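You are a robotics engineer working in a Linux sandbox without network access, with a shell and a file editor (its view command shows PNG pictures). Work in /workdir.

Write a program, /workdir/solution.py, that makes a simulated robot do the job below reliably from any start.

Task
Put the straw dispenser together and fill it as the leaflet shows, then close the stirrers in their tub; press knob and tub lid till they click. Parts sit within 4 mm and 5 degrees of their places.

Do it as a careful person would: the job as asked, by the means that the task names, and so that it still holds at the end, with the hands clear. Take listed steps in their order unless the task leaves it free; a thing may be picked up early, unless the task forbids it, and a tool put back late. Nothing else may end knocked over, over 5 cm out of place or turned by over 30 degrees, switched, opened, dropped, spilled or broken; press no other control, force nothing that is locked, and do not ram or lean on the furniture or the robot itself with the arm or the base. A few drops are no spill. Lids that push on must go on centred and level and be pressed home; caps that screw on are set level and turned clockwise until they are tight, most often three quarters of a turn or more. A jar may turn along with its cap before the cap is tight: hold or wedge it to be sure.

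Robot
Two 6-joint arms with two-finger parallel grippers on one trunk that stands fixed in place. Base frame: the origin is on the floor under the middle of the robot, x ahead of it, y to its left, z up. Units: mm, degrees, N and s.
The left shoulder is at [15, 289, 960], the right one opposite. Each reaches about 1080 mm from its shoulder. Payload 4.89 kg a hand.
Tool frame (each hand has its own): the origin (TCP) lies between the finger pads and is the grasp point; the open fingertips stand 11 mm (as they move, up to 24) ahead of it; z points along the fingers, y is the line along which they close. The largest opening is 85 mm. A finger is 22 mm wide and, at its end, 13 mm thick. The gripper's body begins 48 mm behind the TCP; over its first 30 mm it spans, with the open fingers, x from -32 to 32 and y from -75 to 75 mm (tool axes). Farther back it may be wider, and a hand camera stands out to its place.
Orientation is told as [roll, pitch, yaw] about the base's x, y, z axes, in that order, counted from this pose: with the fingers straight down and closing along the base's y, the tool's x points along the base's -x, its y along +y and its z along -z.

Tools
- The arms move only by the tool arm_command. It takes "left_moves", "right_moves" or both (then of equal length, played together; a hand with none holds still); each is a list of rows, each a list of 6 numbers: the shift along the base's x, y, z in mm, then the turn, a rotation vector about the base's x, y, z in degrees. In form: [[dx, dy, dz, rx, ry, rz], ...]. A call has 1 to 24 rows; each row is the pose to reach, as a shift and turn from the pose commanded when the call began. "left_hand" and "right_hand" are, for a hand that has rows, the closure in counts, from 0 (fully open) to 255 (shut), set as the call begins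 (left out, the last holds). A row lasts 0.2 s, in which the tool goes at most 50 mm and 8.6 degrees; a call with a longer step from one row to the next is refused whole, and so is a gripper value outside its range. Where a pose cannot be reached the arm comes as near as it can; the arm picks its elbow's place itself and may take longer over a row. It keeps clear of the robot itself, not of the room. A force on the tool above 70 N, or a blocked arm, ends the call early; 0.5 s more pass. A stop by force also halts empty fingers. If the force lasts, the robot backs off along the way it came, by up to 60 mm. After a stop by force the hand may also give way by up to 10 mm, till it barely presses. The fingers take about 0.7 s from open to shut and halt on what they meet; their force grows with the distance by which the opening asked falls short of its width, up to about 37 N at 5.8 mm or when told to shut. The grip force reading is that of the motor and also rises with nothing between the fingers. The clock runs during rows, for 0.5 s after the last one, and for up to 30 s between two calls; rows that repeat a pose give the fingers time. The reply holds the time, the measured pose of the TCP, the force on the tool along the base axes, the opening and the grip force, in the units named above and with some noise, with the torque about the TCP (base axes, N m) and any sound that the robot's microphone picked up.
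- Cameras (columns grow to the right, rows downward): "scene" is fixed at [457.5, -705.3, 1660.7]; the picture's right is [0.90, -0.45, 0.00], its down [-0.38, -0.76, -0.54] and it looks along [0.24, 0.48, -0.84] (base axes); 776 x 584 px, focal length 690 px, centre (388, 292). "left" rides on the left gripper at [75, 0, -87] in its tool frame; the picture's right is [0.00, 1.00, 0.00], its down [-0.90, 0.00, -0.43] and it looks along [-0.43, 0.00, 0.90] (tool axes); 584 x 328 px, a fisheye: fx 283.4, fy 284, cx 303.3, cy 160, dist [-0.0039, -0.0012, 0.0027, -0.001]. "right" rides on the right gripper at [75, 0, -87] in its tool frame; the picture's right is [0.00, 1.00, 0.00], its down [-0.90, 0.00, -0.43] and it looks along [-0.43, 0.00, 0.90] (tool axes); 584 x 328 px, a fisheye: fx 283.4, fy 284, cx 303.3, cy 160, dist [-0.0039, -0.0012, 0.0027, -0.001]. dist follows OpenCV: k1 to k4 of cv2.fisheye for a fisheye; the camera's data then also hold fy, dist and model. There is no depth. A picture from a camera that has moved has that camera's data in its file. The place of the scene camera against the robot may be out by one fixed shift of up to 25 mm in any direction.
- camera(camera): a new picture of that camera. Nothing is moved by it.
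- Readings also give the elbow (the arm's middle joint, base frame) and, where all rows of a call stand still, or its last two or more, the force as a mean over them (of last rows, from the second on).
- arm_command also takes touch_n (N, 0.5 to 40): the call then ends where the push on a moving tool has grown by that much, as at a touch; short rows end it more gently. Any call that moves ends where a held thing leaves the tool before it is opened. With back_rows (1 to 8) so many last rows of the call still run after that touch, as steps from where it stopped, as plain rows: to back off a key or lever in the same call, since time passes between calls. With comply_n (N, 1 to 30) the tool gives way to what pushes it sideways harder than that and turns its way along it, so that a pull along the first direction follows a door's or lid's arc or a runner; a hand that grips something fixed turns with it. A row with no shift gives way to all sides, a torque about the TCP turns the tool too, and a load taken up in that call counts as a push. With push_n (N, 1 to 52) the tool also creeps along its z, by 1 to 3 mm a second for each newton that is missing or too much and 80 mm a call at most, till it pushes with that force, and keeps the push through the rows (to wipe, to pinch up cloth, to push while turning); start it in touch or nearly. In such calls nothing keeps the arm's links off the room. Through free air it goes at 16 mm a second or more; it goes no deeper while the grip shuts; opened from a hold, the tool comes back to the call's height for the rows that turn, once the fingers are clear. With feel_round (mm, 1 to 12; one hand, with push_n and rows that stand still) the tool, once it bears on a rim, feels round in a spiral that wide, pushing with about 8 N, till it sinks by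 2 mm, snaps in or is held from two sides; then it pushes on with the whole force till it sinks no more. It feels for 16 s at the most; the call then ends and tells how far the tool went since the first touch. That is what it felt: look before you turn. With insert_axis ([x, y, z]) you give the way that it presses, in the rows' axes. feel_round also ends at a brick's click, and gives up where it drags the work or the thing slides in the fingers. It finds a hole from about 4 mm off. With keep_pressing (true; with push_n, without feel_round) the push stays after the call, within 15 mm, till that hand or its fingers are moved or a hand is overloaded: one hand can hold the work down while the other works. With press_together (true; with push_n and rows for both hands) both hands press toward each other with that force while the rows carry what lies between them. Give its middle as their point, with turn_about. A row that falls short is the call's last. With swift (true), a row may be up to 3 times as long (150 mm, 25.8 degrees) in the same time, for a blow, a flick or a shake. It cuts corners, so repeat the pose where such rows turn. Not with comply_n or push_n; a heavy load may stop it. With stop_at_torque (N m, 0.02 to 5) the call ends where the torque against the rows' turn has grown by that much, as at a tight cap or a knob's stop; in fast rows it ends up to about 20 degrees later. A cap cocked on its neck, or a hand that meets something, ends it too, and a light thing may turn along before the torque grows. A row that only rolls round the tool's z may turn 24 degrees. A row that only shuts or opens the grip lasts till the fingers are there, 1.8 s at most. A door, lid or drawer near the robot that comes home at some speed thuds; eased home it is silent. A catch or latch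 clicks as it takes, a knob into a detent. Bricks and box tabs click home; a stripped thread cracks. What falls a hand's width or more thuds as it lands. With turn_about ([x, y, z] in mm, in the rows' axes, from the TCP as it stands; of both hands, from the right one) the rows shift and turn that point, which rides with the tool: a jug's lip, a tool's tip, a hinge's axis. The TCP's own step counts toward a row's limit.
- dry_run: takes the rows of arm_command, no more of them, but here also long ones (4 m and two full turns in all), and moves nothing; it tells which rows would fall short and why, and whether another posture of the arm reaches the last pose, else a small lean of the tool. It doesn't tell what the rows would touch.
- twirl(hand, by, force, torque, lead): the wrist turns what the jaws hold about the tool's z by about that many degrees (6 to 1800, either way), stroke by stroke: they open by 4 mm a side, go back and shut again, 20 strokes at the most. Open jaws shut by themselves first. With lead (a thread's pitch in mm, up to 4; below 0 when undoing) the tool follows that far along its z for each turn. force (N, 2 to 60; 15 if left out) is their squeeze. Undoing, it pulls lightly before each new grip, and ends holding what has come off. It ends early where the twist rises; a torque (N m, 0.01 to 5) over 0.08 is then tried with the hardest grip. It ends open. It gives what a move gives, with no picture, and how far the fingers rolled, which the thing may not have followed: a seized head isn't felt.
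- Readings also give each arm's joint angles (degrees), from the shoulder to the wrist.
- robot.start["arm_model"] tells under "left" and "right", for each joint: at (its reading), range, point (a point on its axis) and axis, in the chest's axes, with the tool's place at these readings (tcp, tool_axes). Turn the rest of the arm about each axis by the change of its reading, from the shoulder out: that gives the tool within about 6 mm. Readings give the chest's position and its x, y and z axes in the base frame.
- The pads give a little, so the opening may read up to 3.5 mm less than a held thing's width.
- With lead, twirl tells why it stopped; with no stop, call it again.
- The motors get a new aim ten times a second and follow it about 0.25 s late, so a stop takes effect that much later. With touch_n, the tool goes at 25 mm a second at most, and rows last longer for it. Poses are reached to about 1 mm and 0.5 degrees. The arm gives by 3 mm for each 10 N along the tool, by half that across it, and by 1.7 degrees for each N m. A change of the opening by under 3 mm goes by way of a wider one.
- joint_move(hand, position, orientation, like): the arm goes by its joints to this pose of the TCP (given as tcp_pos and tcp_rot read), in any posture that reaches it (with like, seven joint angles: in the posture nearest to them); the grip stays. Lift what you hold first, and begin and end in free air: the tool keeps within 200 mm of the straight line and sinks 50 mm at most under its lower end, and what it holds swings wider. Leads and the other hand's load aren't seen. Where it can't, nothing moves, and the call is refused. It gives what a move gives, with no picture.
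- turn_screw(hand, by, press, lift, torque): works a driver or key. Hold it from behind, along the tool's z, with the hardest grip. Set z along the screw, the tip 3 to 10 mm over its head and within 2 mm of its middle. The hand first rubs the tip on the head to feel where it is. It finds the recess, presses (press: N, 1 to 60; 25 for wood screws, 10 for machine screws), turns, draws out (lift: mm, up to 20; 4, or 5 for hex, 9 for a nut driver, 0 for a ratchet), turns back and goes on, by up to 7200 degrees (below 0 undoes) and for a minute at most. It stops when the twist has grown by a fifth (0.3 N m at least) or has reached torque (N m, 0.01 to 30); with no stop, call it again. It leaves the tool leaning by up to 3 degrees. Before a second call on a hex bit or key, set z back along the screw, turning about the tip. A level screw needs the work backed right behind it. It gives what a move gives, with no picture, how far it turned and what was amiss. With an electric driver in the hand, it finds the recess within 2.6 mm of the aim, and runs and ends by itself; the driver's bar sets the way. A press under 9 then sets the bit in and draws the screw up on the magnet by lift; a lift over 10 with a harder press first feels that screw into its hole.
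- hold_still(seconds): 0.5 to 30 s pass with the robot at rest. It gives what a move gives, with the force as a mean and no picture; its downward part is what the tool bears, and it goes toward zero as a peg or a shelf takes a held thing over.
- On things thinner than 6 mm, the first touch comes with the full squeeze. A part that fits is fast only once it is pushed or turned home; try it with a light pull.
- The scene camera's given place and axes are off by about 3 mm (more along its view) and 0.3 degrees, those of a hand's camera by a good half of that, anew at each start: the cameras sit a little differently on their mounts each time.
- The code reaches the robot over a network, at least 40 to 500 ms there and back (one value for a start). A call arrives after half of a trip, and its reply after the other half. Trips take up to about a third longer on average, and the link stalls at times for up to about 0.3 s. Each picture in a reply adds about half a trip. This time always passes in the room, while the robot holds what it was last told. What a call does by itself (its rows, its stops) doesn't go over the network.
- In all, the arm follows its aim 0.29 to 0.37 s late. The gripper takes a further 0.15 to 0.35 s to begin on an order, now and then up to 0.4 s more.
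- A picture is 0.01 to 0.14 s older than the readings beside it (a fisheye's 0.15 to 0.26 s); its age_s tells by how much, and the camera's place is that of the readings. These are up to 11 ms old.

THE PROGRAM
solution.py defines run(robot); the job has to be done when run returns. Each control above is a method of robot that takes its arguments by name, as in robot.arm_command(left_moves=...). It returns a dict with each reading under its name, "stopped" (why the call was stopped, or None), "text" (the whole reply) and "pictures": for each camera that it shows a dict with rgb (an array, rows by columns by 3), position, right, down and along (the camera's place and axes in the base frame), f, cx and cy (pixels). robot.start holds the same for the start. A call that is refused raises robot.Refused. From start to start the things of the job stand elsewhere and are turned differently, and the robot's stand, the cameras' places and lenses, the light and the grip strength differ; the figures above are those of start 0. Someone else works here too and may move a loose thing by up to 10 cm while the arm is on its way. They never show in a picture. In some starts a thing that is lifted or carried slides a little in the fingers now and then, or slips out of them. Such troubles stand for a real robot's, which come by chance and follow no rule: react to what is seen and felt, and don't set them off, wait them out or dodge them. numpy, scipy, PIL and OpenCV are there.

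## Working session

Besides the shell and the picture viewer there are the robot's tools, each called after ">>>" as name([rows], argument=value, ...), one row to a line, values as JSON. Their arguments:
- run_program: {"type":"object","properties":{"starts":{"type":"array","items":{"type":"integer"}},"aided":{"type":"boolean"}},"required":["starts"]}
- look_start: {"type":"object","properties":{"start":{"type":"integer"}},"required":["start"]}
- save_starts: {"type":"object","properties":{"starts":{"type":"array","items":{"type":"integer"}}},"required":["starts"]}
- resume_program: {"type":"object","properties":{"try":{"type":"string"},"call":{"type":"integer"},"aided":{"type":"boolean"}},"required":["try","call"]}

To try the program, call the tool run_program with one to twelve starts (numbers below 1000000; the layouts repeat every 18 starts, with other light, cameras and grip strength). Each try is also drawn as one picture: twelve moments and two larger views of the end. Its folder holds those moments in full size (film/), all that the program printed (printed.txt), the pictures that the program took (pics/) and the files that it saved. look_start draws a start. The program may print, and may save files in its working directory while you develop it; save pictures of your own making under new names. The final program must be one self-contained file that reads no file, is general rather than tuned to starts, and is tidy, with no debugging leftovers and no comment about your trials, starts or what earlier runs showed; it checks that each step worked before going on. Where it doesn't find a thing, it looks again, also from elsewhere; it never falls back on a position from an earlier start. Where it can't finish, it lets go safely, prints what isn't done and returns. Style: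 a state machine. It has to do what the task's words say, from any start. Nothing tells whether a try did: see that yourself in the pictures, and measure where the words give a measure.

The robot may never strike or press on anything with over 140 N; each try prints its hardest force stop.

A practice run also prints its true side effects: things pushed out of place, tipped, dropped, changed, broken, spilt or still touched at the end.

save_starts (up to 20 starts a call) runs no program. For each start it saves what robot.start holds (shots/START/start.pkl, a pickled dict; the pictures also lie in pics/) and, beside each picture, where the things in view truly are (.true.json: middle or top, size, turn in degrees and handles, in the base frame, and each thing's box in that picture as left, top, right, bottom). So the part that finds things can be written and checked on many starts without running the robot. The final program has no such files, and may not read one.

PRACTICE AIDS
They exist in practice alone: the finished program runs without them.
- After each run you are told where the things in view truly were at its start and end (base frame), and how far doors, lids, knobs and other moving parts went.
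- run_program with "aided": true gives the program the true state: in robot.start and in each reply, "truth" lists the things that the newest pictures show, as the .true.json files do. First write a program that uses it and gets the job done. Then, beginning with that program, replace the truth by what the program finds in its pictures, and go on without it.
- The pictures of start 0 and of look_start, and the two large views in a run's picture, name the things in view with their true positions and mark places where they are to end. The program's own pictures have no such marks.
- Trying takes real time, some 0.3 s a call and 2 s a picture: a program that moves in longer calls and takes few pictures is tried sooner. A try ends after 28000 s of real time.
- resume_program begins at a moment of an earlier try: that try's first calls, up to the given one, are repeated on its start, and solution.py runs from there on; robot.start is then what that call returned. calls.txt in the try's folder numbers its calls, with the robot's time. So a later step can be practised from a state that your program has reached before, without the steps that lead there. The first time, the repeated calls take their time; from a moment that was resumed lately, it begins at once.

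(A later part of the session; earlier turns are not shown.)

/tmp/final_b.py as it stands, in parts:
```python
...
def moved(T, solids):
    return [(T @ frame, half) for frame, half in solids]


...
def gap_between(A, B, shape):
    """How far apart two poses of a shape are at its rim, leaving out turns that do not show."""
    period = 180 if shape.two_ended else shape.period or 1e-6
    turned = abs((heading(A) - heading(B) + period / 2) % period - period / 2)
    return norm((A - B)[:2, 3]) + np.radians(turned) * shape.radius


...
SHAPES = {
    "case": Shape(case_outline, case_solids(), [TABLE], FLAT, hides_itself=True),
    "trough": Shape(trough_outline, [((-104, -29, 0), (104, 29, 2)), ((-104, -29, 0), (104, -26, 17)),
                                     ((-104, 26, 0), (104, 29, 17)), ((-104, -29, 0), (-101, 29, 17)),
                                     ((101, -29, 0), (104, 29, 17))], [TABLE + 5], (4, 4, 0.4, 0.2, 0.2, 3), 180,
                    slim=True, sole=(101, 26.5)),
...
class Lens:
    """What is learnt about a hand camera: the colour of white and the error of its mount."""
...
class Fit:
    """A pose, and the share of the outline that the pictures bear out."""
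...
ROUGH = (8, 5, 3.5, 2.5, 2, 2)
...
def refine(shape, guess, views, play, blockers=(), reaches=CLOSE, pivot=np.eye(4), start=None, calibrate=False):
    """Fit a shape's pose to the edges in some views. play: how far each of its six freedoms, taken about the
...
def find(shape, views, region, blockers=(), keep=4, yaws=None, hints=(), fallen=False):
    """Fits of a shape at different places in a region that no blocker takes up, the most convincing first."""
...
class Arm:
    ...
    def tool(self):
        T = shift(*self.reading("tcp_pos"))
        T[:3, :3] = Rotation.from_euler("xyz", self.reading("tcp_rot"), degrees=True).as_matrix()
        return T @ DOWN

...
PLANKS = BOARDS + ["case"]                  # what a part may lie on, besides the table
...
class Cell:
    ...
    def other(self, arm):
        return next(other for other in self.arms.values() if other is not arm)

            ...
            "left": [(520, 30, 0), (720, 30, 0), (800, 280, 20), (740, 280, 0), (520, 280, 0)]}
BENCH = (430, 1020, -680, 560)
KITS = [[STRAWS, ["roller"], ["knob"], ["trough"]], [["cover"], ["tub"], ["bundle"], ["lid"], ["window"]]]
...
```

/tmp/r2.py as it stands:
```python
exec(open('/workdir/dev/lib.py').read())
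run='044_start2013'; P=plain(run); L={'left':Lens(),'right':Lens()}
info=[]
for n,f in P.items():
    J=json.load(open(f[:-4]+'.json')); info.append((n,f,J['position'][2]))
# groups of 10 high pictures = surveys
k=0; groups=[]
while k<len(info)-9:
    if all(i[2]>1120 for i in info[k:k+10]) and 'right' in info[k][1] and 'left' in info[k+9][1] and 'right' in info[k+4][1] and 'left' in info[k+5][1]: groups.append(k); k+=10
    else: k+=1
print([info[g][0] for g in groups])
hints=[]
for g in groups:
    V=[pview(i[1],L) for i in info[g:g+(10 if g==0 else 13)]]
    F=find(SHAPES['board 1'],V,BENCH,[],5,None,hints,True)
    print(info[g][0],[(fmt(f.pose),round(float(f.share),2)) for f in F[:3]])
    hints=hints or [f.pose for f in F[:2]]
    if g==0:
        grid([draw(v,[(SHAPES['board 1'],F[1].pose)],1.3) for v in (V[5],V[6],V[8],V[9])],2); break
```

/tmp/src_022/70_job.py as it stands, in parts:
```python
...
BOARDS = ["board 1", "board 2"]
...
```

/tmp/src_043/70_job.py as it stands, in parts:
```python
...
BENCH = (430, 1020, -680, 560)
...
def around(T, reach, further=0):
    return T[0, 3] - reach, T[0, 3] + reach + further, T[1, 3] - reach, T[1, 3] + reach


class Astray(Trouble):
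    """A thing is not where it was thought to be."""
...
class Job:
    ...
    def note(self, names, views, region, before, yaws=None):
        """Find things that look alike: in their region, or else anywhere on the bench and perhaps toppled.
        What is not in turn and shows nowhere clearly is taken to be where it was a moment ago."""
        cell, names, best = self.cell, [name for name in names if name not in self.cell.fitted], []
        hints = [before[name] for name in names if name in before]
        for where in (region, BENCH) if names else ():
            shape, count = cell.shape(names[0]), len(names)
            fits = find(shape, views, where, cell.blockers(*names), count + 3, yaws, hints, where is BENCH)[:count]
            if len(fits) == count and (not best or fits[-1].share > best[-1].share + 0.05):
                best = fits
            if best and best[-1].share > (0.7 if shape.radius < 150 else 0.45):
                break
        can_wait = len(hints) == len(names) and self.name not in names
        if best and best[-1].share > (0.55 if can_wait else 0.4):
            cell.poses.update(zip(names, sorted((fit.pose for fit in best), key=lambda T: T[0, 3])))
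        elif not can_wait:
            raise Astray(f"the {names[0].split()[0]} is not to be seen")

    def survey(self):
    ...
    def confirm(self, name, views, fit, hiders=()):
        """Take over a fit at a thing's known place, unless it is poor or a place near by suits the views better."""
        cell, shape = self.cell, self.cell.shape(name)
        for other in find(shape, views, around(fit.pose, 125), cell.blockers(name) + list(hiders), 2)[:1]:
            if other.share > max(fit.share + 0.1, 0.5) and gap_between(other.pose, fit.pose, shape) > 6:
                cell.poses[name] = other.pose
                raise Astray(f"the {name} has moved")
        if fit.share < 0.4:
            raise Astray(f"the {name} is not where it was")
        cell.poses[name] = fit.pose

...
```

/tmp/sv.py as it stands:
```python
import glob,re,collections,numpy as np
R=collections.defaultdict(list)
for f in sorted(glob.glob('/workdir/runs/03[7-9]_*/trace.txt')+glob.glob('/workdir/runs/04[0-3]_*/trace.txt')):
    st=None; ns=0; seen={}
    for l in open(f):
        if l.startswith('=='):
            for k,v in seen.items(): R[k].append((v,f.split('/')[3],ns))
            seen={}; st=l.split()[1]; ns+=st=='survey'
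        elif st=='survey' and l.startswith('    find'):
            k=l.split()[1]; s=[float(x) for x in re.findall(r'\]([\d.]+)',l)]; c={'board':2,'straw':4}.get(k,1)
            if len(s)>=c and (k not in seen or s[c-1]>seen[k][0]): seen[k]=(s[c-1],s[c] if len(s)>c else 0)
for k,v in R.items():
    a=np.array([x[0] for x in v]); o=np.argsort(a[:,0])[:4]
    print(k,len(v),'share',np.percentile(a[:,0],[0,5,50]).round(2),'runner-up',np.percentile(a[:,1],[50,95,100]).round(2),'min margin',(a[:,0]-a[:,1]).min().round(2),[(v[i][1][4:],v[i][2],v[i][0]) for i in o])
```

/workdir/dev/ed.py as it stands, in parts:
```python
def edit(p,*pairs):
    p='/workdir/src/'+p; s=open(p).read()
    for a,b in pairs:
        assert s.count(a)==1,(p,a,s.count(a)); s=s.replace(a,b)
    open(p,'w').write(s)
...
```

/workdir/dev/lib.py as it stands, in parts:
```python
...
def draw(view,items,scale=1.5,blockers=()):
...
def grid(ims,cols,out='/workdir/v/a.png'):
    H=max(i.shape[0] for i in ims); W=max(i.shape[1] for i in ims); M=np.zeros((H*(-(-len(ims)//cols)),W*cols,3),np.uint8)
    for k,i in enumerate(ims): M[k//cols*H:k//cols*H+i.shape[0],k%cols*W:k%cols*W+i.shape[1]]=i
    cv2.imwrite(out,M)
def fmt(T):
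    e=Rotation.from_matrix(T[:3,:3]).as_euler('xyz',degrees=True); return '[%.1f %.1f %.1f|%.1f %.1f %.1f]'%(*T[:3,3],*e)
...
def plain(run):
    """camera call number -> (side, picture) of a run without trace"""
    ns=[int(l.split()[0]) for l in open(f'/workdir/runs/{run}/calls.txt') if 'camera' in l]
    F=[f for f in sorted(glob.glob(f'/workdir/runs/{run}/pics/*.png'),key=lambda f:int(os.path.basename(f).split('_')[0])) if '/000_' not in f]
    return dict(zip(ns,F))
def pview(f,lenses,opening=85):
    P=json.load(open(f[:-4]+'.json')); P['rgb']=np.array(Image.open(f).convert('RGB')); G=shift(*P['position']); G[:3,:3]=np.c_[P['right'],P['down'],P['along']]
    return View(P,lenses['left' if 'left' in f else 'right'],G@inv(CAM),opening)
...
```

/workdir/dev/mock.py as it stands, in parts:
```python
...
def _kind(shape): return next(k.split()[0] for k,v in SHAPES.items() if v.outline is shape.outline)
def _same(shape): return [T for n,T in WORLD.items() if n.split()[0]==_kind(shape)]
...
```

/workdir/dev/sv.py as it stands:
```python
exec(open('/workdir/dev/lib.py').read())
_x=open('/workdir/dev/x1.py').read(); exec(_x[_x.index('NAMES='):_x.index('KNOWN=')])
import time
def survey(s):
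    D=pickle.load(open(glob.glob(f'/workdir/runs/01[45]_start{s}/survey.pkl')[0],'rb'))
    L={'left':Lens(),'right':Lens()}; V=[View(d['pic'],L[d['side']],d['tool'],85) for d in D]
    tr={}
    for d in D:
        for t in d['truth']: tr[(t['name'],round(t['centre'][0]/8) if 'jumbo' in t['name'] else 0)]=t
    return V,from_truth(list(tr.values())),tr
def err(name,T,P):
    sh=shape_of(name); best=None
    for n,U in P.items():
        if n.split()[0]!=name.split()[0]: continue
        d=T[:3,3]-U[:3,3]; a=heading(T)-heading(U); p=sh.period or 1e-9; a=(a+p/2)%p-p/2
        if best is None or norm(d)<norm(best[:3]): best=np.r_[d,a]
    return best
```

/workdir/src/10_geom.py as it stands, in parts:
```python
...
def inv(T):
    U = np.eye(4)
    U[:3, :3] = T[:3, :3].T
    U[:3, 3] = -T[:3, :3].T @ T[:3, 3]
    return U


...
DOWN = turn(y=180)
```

```bash
cd /workdir; export OMP_NUM_THREADS=1; python - <<'E'
exec(open('/workdir/dev/ed.py').read())
edit('70_job.py',('''        if best and best[-1].share > (0.55 if can_wait else 0.4):
            cell.poses.update(zip(names, sorted((fit.pose for fit in best), key=lambda T: T[0, 3])))
        elif not can_wait:
            raise Astray(f"the {names[0].split()[0]} is not to be seen")
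''','''        if best and best[-1].share > (0.25 if names == BOARDS else 0.55 if can_wait else 0.4):
            cell.poses.update(zip(names, sorted((fit.pose for fit in best), key=lambda T: T[0, 3])))
        elif can_wait:
            cell.poses.update({name: before[name] for name in names if name in PLANKS})
        else:
            raise Astray(f"the {names[0].split()[0]} is not to be seen")
'''))
E
sed -n 28,75p runs/044_start2010/calls.txt | cut -c1-110 | grep -v camera | head -30; cat > /tmp/r3.py <<'E'
exec(open('/workdir/dev/lib.py').read())
run='044_start2020'; P=plain(run); L={'left':Lens(),'right':Lens()}
ns=list(P); print(ns[:30])
V=[pview(P[n],L) for n in ns[:10]]
B=find(SHAPES['board 1'],V,BENCH,[],5)[:2]; mid=(B[0].pose+B[1].pose)/2
F=find(SHAPES['case'],V,around(mid,230),[],4); print([(fmt(f.pose),round(float(f.share),2)) for f in F])
for k in (10,13):
    W=[pview(P[n],L) for n in ns[k:k+3]]; print([P[n].split('/')[-1] for n in ns[k:k+3]])
    sh=SHAPES['case']; f=refine(sh,F[0].pose,W,sh.play,[],ROUGH); print(fmt(f.pose),f.share,[(fmt(g.pose),g.share) for g in find(sh,W,around(f.pose,125),[],2)])
E
python /tmp/r3.py
```

```text
29 83.8 s arm_command
30 88.6 s arm_command
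32 91.2 s arm_command
34 95.5 s arm_command
36 102.2 s arm_command
38 104.7 s arm_command
40 112.8 s arm_command
42 114.7 s arm_command
43 117.8 s arm_command
44 119.2 s arm_command
45 121.6 s arm_command
46 126.0 s arm_command
48 129.0 s arm_command
50 132.2 s arm_command
52 134.8 s arm_command
54 137.8 s arm_command
56 140.3 s arm_command
57 144.3 s arm_command
59 147.2 s arm_command
61 150.4 s arm_command
63 153.0 s arm_command
65 156.0 s arm_command
67 158.8 s arm_command
68 162.7 s arm_command
70 165.2 s arm_command
72 167.6 s arm_command
74 201.7 s arm_command
[3, 5, 7, 9, 11, 14, 16, 18, 20, 22, 24, 26, 28, 31, 33, 35, 37, 39, 41, 43, 45, 48, 50, 52, 54, 56, 59, 61, 63, 65]
[('[574.6 -74.1 740.0|0.0 0.0 -172.4]', 0.8), ('[512.7 -331.5 740.0|-0.0 0.0 92.6]', 0.26)]
['031_left.png', '033_left.png', '036_left.png']
[575.6 -72.9 740.0|0.0 0.0 -172.7] 0.6691954834111806 [('[575.6 -73.1 740.0|0.0 -0.0 -172.5]', np.float64(0.6346598541767564))]
['040_right.png', '043_right.png', '045_right.png']
[575.7 -75.8 740.0|-0.0 0.0 -172.1] 0.6516872303150087 [('[576.9 -77.6 740.0|0.0 -0.0 -172.3]', np.float64(0.7446274270532935))]
```

```bash
cd /workdir; export OMP_NUM_THREADS=1; cat > /tmp/r4.py <<'E'
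exec(open('/workdir/dev/lib.py').read())
run='044_start2010'; P=plain(run); L={'left':Lens(),'right':Lens()}
ns=list(P); print(ns[14:42])
sh=copy.copy(SHAPES['trough'])
V0=[pview(P[n],L) for n in ns[:10]]; B=find(SHAPES['board 1'],V0,BENCH,[],5)[:2]; sh.planks=[moved(b.pose,SHAPES['board 1'].solids)[0] for b in B]
ims=[]
for pair in ((37,39,41),tuple(ns[ns.index(73)+1:][:3])):
    V=[pview(P[n],L,85 if i<2 else 24) for i,n in enumerate(pair)]
    F=find(sh,V[:2],(800,1020,-450,-200),[],3); T=refine(sh,F[0].pose,V,sh.play).pose
    print(pair,fmt(F[0].pose),F[0].share,fmt(T),fmt(inv(T)@V[2].tool@DOWN))
    ims+=[draw(v,[(sh,T)],1.0) for v in V]
grid(ims,3)
E
python /tmp/r4.py
```

```text
[33, 35, 37, 39, 41, 47, 49, 51, 53, 55, 58, 60, 62, 64, 66, 69, 71, 73, 75, 77, 79, 85, 87, 99, 100, 103, 105, 107]
(37, 39, 41) [913.6 -310.8 743.9|0.1 -3.4 175.3] 0.8057742782152231 [913.0 -309.8 742.6|0.2 -3.4 175.3] [29.6 -27.0 78.1|-0.1 -0.3 -179.9]
(75, 77, 79) [986.1 -343.7 737.8|0.2 -0.4 167.6] 0.9146666666666666 [986.2 -343.9 737.8|0.2 -0.6 167.6] [30.3 27.5 75.5|-0.0 -0.8 179.9]
```

View /workdir/v/a.png

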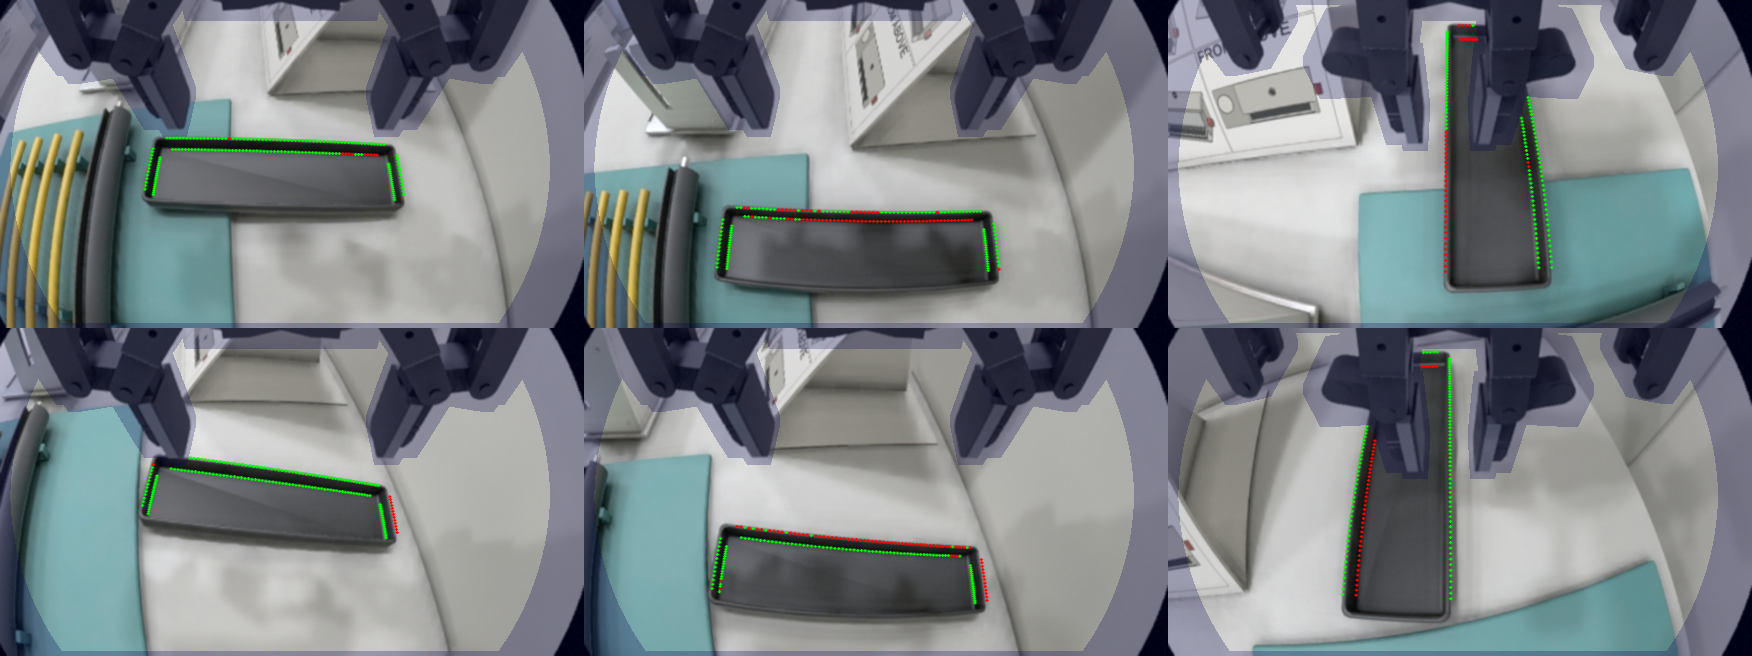

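```bash
cd /workdir; export OMP_NUM_THREADS=1; python - <<'E'
exec(open('/workdir/dev/ed.py').read())
edit('70_job.py',('''        """Take over a fit at a thing's known place, unless it is poor or a place near by suits the views better."""
''','''        """Take over a fit at a thing's known place or a better one beside it, unless it is poor or far off."""
'''),('''            if other.share > max(fit.share + 0.1, 0.5) and gap_between(other.pose, fit.pose, shape) > 6:
                cell.poses[name] = other.pose
                raise Astray(f"the {name} has moved")
''','''            off = gap_between(other.pose, fit.pose, shape)
            if other.share > max(fit.share + 0.1, 0.5) and off > 6:
                fit, cell.poses[name] = other, other.pose
                if off > 14:
                    raise Astray(f"the {name} has moved")
'''))
E
sed -n 1,200p dev/mock.py | cut -c1-220
```

```text
# kinematic mock: python3 dev/mock.py START [fault ...]; vision answers come from the mock's world
import sys,os,glob,pickle,time
_start=int(sys.argv[1]); _FAULTS=sys.argv[2:]
exec(open('/workdir/dev/sv.py').read())
os.makedirs(f'/tmp/mock{_start}',exist_ok=True); os.chdir(f'/tmp/mock{_start}')
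_V,WORLD,_tr=survey(18+_start%18); WORLD={k:v for k,v in WORLD.items()}
WORLD.setdefault('leaflet',shift(1022,-1 if _start%18==1 else -69,740))
_D=pickle.load(open(glob.glob(f'/workdir/runs/01[45]_start{18+_start%18}/survey.pkl')[0],'rb')); _pic=_D[0]['pic']
_S0=pickle.load(open(f'/workdir/shots/{_start%18}/start.pkl','rb'))
_rng=np.random.default_rng(_start); FULL='full' in _FAULTS
def _kind(shape): return next(k.split()[0] for k,v in SHAPES.items() if v.outline is shape.outline)
def _same(shape): return [T for n,T in WORLD.items() if n.split()[0]==_kind(shape)]
def _like(shape,T,guess):
    tw=[T@turn(z=a) for a in np.arange(0,360,shape.period or 2)]
    if _kind(shape)=='bundle': tw+=[U@shift(z=114)@turn(y=180) for U in tw]
    if _kind(shape) in('straw','roller','knob'): tw=[U@turn(x=a) for U in tw for a in range(0,360,5)]
    return min(tw,key=lambda U:apart(U,guess)[1])
_refine,_scatter,_findr=refine,scatter,find; _seen=set()
def _once(key): r=key not in _seen; _seen.add(key); return r or FULL
def refine(shape,guess,views,play,*a,**k):
    if _once((sys._getframe(2).f_code.co_name,sys._getframe(1).f_code.co_name)): _refine(shape,guess,views,play,*a,**{**k,'calibrate':False})
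    T=_like(shape,min(_same(shape),key=lambda U:apart(U,guess)[0]),guess); d=apart(T,guess)
    return Fit(T,90,100) if d[0]<(45 if _kind(shape)=='straw' else 12) and d[1]<15 else Fit(guess,10,100)
def scatter(shape,guess,*a,**k):
    if _once('scatter'): _scatter(shape,guess,*a,**k)
    return guess
def evidence(*a): return 0
def find(shape,views,region,blockers=(),keep=4,yaws=None,hints=(),fallen=False):
    if _once(("find",fallen,bool(hints))): _findr(shape,views[:1],region,blockers,1,yaws,hints,fallen)
    c=np.array([region[0]+region[1],region[2]+region[3]])/2
    return [Fit(T,90,100) for T in sorted(_same(shape),key=lambda T:norm(T[:2,3]-c)) if (fallen or not shape.toppled(T)) and region[0]<T[0,3]<region[1] and region[2]<T[1,3]<region[3] and (not blockers or gap(moved(T,shap
class Mock:
    class Refused(Exception): pass
    def __init__(s):
        s.T={}; s.o={'left':85,'right':85}; s.held={}; s.t=0; s.lift={}; s.least={}
        for h in MIRRORS: s.T[h]=shift(*_S0[h+'_tcp_pos'])@DOWN
        s.start=s.reply()
    def reply(s,stopped=None,text=''):
        r=dict(t=s.t,stopped=stopped,text=text,pictures={})
        for h,T in s.T.items():
            q=joints_for(h,T); assert q is not None,('unreachable',h,fmt(T))
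            r.update({h+'_tcp_pos':T[:3,3].tolist(),h+'_tcp_rot':Rotation.from_matrix((T@inv(DOWN))[:3,:3]).as_euler('xyz',degrees=True).tolist(),h+'_opening':s.o[h],h+'_finger_force':0,h+'_ft_force':[0,0,-13.5*(s.held.g
        return r
    def camera(s,camera):
        G=s.T[camera]@CAM; r=s.reply(); r['pictures'][camera]=dict(_pic,position=G[:3,3],right=G[:3,0],down=G[:3,1],along=G[:3,2]); return r
    def hold_still(s,seconds): s.t+=seconds; return s.reply()
    def arm_command(s,touch_n=None,**k):
        h='left' if 'left_moves' in k else 'right'; rows=np.array(k[h+'_moves']); assert 1<=len(rows)<=24
        T0=s.T[h]; prev=T0; s.t+=0.2*len(rows)+0.7; text=''
        if h+'_hand' in k:
            w=(255-k[h+'_hand'])/3
            if h in s.held:
                n=s.held[h][0]
                if w>s.o[h]:
                    del s.held[h]; C=WORLD['case']
                    if any(m==n for m,_ in s.held.values()): pass
                    elif n!='case' and apart(WORLD[n],C@part_of(n).seat)[0]<35: WORLD[n]=C@part_of(n).rest
                    elif n!='case': print('   mock: let go of',n,'at',fmt(WORLD[n]))
            elif w<s.o[h]:
                W=lambda n:(RESCUES[n] if n in RESCUES and lean(WORLD[n])>45 and not s.held else part_of(n)).width
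                near=[n for n in WORLD if n.split()[0] in PARTS and w<W(n) and gap(moved(WORLD[n],shape_of(n).solids),[box((-3,-W(n)/2,-5),(3,W(n)/2,fingertip(W(n))),T0)])<0]
                if near: n=min(near,key=lambda n:n=='case'); s.o[h]=W(n); s.held[h]=n,inv(T0)@WORLD[n]; s.lift[h]=WORLD[n].copy()
            if h not in s.held: s.o[h]=w
        for i,row in enumerate(rows):
            T=stepped(T0,row); d=apart(prev,T); assert d[0]<=50.01 and d[1]<=8.61,d; prev=T
            if h in s.held:
                n,G=s.held[h]; U=T@G
                if touch_n and n!='case':
                    C=WORLD['case']; p=part_of(n); e=unit(p.entry); off=(inv(C)@U)[:3,3]-p.seat[:3,3]; depth=off@e
                    if 'catch:'+n in _FAULTS and depth<15 and norm(off)<30: _FAULTS.remove('catch:'+n); return s.reply('touch')
                    if n=='trough' and abs(off[0])>8 and norm(off)<20: s.T[h]=T; WORLD[n]=U; return s.reply('touch')
                    if depth<0 and norm(off)<30:
                        s.T[h]=shift(*-depth*(C[:3,:3]@e))@T; WORLD[n]=s.T[h]@G
                        return s.reply('touch','heard: snap' if p.clicks and 'mute:'+n not in _FAULTS else '')
                if touch_n and n=='case' and U[2,3]<TABLE: s.T[h]=raised(T,TABLE-U[2,3]); WORLD[n]=s.T[h]@G; return s.reply('touch')
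                if n=='case':
                    for m in WORLD:
                        if m.split()[0] in PARTS and m!='case' and apart(WORLD[m],WORLD[n]@part_of(m).rest)[0]<1: WORLD[m]=U@part_of(m).rest
                WORLD[n]=U
                if 'late:'+n in _FAULTS and apart(U,WORLD['case']@shift(*part_of(n).entry)@part_of(n).seat)[0]<8: _FAULTS.remove('late:'+n); WORLD[n]=WORLD['case']@part_of(n).rest; del s.held[h]; s.T[h]=T; s.o[h]=0; retu
                f=[f for f in _FAULTS if f.startswith('slip:'+n)]
                if f and U[2,3]>s.lift[h][2,3]+50:
                    _FAULTS.remove(f[0]); WORLD[n]=shift(8,5,0)@s.lift[h]; del s.held[h]; s.T[h]=T; s.o[h]=0
                    while f[0].endswith(':over') and (lean(WORLD[n])<45 or gap(moved(WORLD[n],shape_of(n).solids),[b for m in WORLD if m!=n and 'board' not in m for b in moved(WORLD[m],shape_of(m).solids)])<3): WORLD[n]=
                    return s.reply('the held thing left the tool')
            if touch_n and touch_n>30 and h not in s.held and T[2,3]-24<WORLD['lid'][2,3]+12: s.T[h]=T; return s.reply('touch','' if 'deaf' in _FAULTS and not _FAULTS.remove('deaf') else 'heard: snap')
            s.T[h]=T
        for f in [f for f in _FAULTS if f.startswith('move:')]:
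            _,n,when=f.split(':')
            if s.t>float(when): _FAULTS.remove(f); WORLD[n]=shift(-30,12)@WORLD[n]; print('   mock: moved',n)
        return s.reply()
exec(open('/workdir/dev/trace.py').read())
_t=time.time(); run(Mock()); print('start',_start,'cpu',round(time.time()-_t),[l for l in open('trace.txt') if l.startswith('==')][-1].strip(),'unwatched',sum('watched False' in l for l in open('trace.txt')))
```

```bash
cd /workdir; export OMP_NUM_THREADS=1 OPENBLAS_NUM_THREADS=1; python - <<'E'
s=open('/workdir/dev/mock.py').read()
if "'dim'" not in s:
    s=s.replace("    return [Fit(T,90,100) for T in sorted(_same(shape)","    q=20 if 'dim' in _FAULTS and hints and _kind(shape) in('board','case','leaflet','lid') else 90\n    return [Fit(T,q,100) for T in sorted(_same(shape)")
    open('/workdir/dev/mock.py','w').write(s)
E
printf '%s\n' "15 dim slip:cover" "4 dim slip:trough slip:tub:over" "7 move:case:200" "9 move:roller:60 catch:knob" "12 slip:window:over" "6 late:bundle deaf" "10 slip:knob:over slip:straw" "13 slip:bundle:over catch:window" | timeout 570 xargs -P 2 -I{} sh -c "(echo '## {}'; python3 dev/mock.py {} 2>&1 | uniq -c | tail -7 | cut -c1-140) > /tmp/m_\$\$.txt; cat /tmp/m_\$\$.txt"
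```

```text
## 15 dim slip:cover
      1 cover, carry: the left arm was stopped: the held thing left the tool
      1 The dispenser is put together and filled, and the stirrer tub is closed.
      1 start 15 cpu 61 == finish end n339 t603 cpu60 unwatched 0
## 4 dim slip:trough slip:tub:over
      1 trough, carry: the right arm was stopped: the held thing left the tool
      1 tub, carry: the left arm was stopped: the held thing left the tool
      6 tub, survey: the tub is not to be seen
      1 Not done: tub, bundle, lid
      1 start 4 cpu 64 == give_up tub n461 t754 cpu65 unwatched 0
## 7 move:case:200
      1    mock: moved case
      1 window, align: the case has moved
      1 The dispenser is put together and filled, and the stirrer tub is closed.
      1 start 7 cpu 53 == finish end n310 t557 cpu54 unwatched 0
## 9 move:roller:60 catch:knob
      1    mock: moved roller
      1 roller, locate: the roller has moved
      1 knob, insert: it caught 19.2 mm short of its seat
      1 The dispenser is put together and filled, and the stirrer tub is closed.
      1 start 9 cpu 54 == finish end n335 t576 cpu53 unwatched 0
## 6 late:bundle deaf
      1 bundle, carry: the left arm was stopped: the held thing left the tool
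      1 The dispenser is put together and filled, and the stirrer tub is closed.
      1 start 6 cpu 42 == finish end n288 t514 cpu42 unwatched 0
## 12 slip:window:over
      1 window, carry: the left arm was stopped: the held thing left the tool
      1 The dispenser is put together and filled, and the stirrer tub is closed.
      1 start 12 cpu 72 == finish end n348 t618 cpu72 unwatched 0
## 10 slip:knob:over slip:straw
      1 knob, carry: the right arm was stopped: the held thing left the tool
      1 The dispenser is put together and filled, and the stirrer tub is closed.
      1 start 10 cpu 50 == finish end n338 t592 cpu49 unwatched 0
## 13 slip:bundle:over catch:window
      1 window, insert: it caught 19.6 mm short of its seat
      1 bundle, carry: the left arm was stopped: the held thing left the tool
      1 The dispenser is put together and filled, and the stirrer tub is closed.
      1 start 13 cpu 48 == finish end n346 t606 cpu49 unwatched 0
```

```bash
cd /workdir; export OMP_NUM_THREADS=1 OPENBLAS_NUM_THREADS=1; grep -n "':over'" dev/mock.py | cut -c200-520; (cat dev/mock.py; echo "print({k:fmt(v) for k,v in WORLD.items() if k in('tub','lid','board 2','bundle')})") > /tmp/mock2.py; python3 /tmp/mock2.py 4 dim slip:trough slip:tub:over | tail -2
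```

```text
.solids)])<3): WORLD[n]=shift(*_rng.normal(size=2)*25)@shift(*s.lift[h][:2,3],0)@turn(z=heading(s.lift[h])+_rng.normal()*20+180*_rng.integers(2))@(shift(0,30,BOARD+24)@turn(x=103) if n=='window' else shift(z=TABLE+49)@turn(x=137)) if n in RESCUES else shift(*_rng.normal(size=2)*25)@shift(*s.lift[h][:2,3],0)@shift(-45,20
start 4 cpu 55 == give_up tub n461 t754 cpu57 unwatched 0
{'lid': '[462.0 137.0 747.0|0.0 0.0 111.0]', 'tub': '[408.7 326.6 769.0|8.6 90.0 0.0]', 'bundle': '[530.0 205.0 748.0|0.0 0.0 -90.0]', 'board 2': '[625.0 205.0 740.0|0.0 0.0 0.0]'}
```

```bash
cd /workdir; export OMP_NUM_THREADS=1 OPENBLAS_NUM_THREADS=1; sed -i 's/^BENCH = (430, 1020, -680, 560)/BENCH = (390, 1020, -680, 560)/' src/70_job.py; (python3 dev/mock.py 4 dim slip:trough slip:tub:over | uniq -c | tail -5) & python /tmp/r2.py | tail -1; wait; dev/build.sh; cp solution.py /tmp/final_c.py; rm -rf /tmp/src_045; cp -r src /tmp/src_045; awk 'length>120' solution.py | wc -l; diff /tmp/final_b.py solution.py
```

```text
3 [('[623.3 -395.6 740.0|0.0 0.0 -0.0]', 0.81), ('[624.4 257.0 740.0|0.0 -0.0 -0.1]', 0.47)]
      1 trough, carry: the right arm was stopped: the held thing left the tool
      1 tub, carry: the left arm was stopped: the held thing left the tool
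      1 The dispenser is put together and filled, and the stirrer tub is closed.
      1 start 4 cpu 55 == finish end n383 t678 cpu56 unwatched 0
1914 solution.py
0
1412c1412
< BENCH = (430, 1020, -680, 560)
---
> BENCH = (390, 1020, -680, 560)
1522c1522
<         if best and best[-1].share > (0.55 if can_wait else 0.4):
---
>         if best and best[-1].share > (0.25 if names == BOARDS else 0.55 if can_wait else 0.4):
1524c1524,1526
<         elif not can_wait:
---
>         elif can_wait:
>             cell.poses.update({name: before[name] for name in names if name in PLANKS})
>         else:
1560c1562
<         """Take over a fit at a thing's known place, unless it is poor or a place near by suits the views better."""
---
>         """Take over a fit at a thing's known place or a better one beside it, unless it is poor or far off."""
1563,1565c1565,1569
<             if other.share > max(fit.share + 0.1, 0.5) and gap_between(other.pose, fit.pose, shape) > 6:
<                 cell.poses[name] = other.pose
<                 raise Astray(f"the {name} has moved")
---
>             off = gap_between(other.pose, fit.pose, shape)
>             if other.share > max(fit.share + 0.1, 0.5) and off > 6:
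>                 fit, cell.poses[name] = other, other.pose
>                 if off > 14:
>                     raise Astray(f"the {name} has moved")
```

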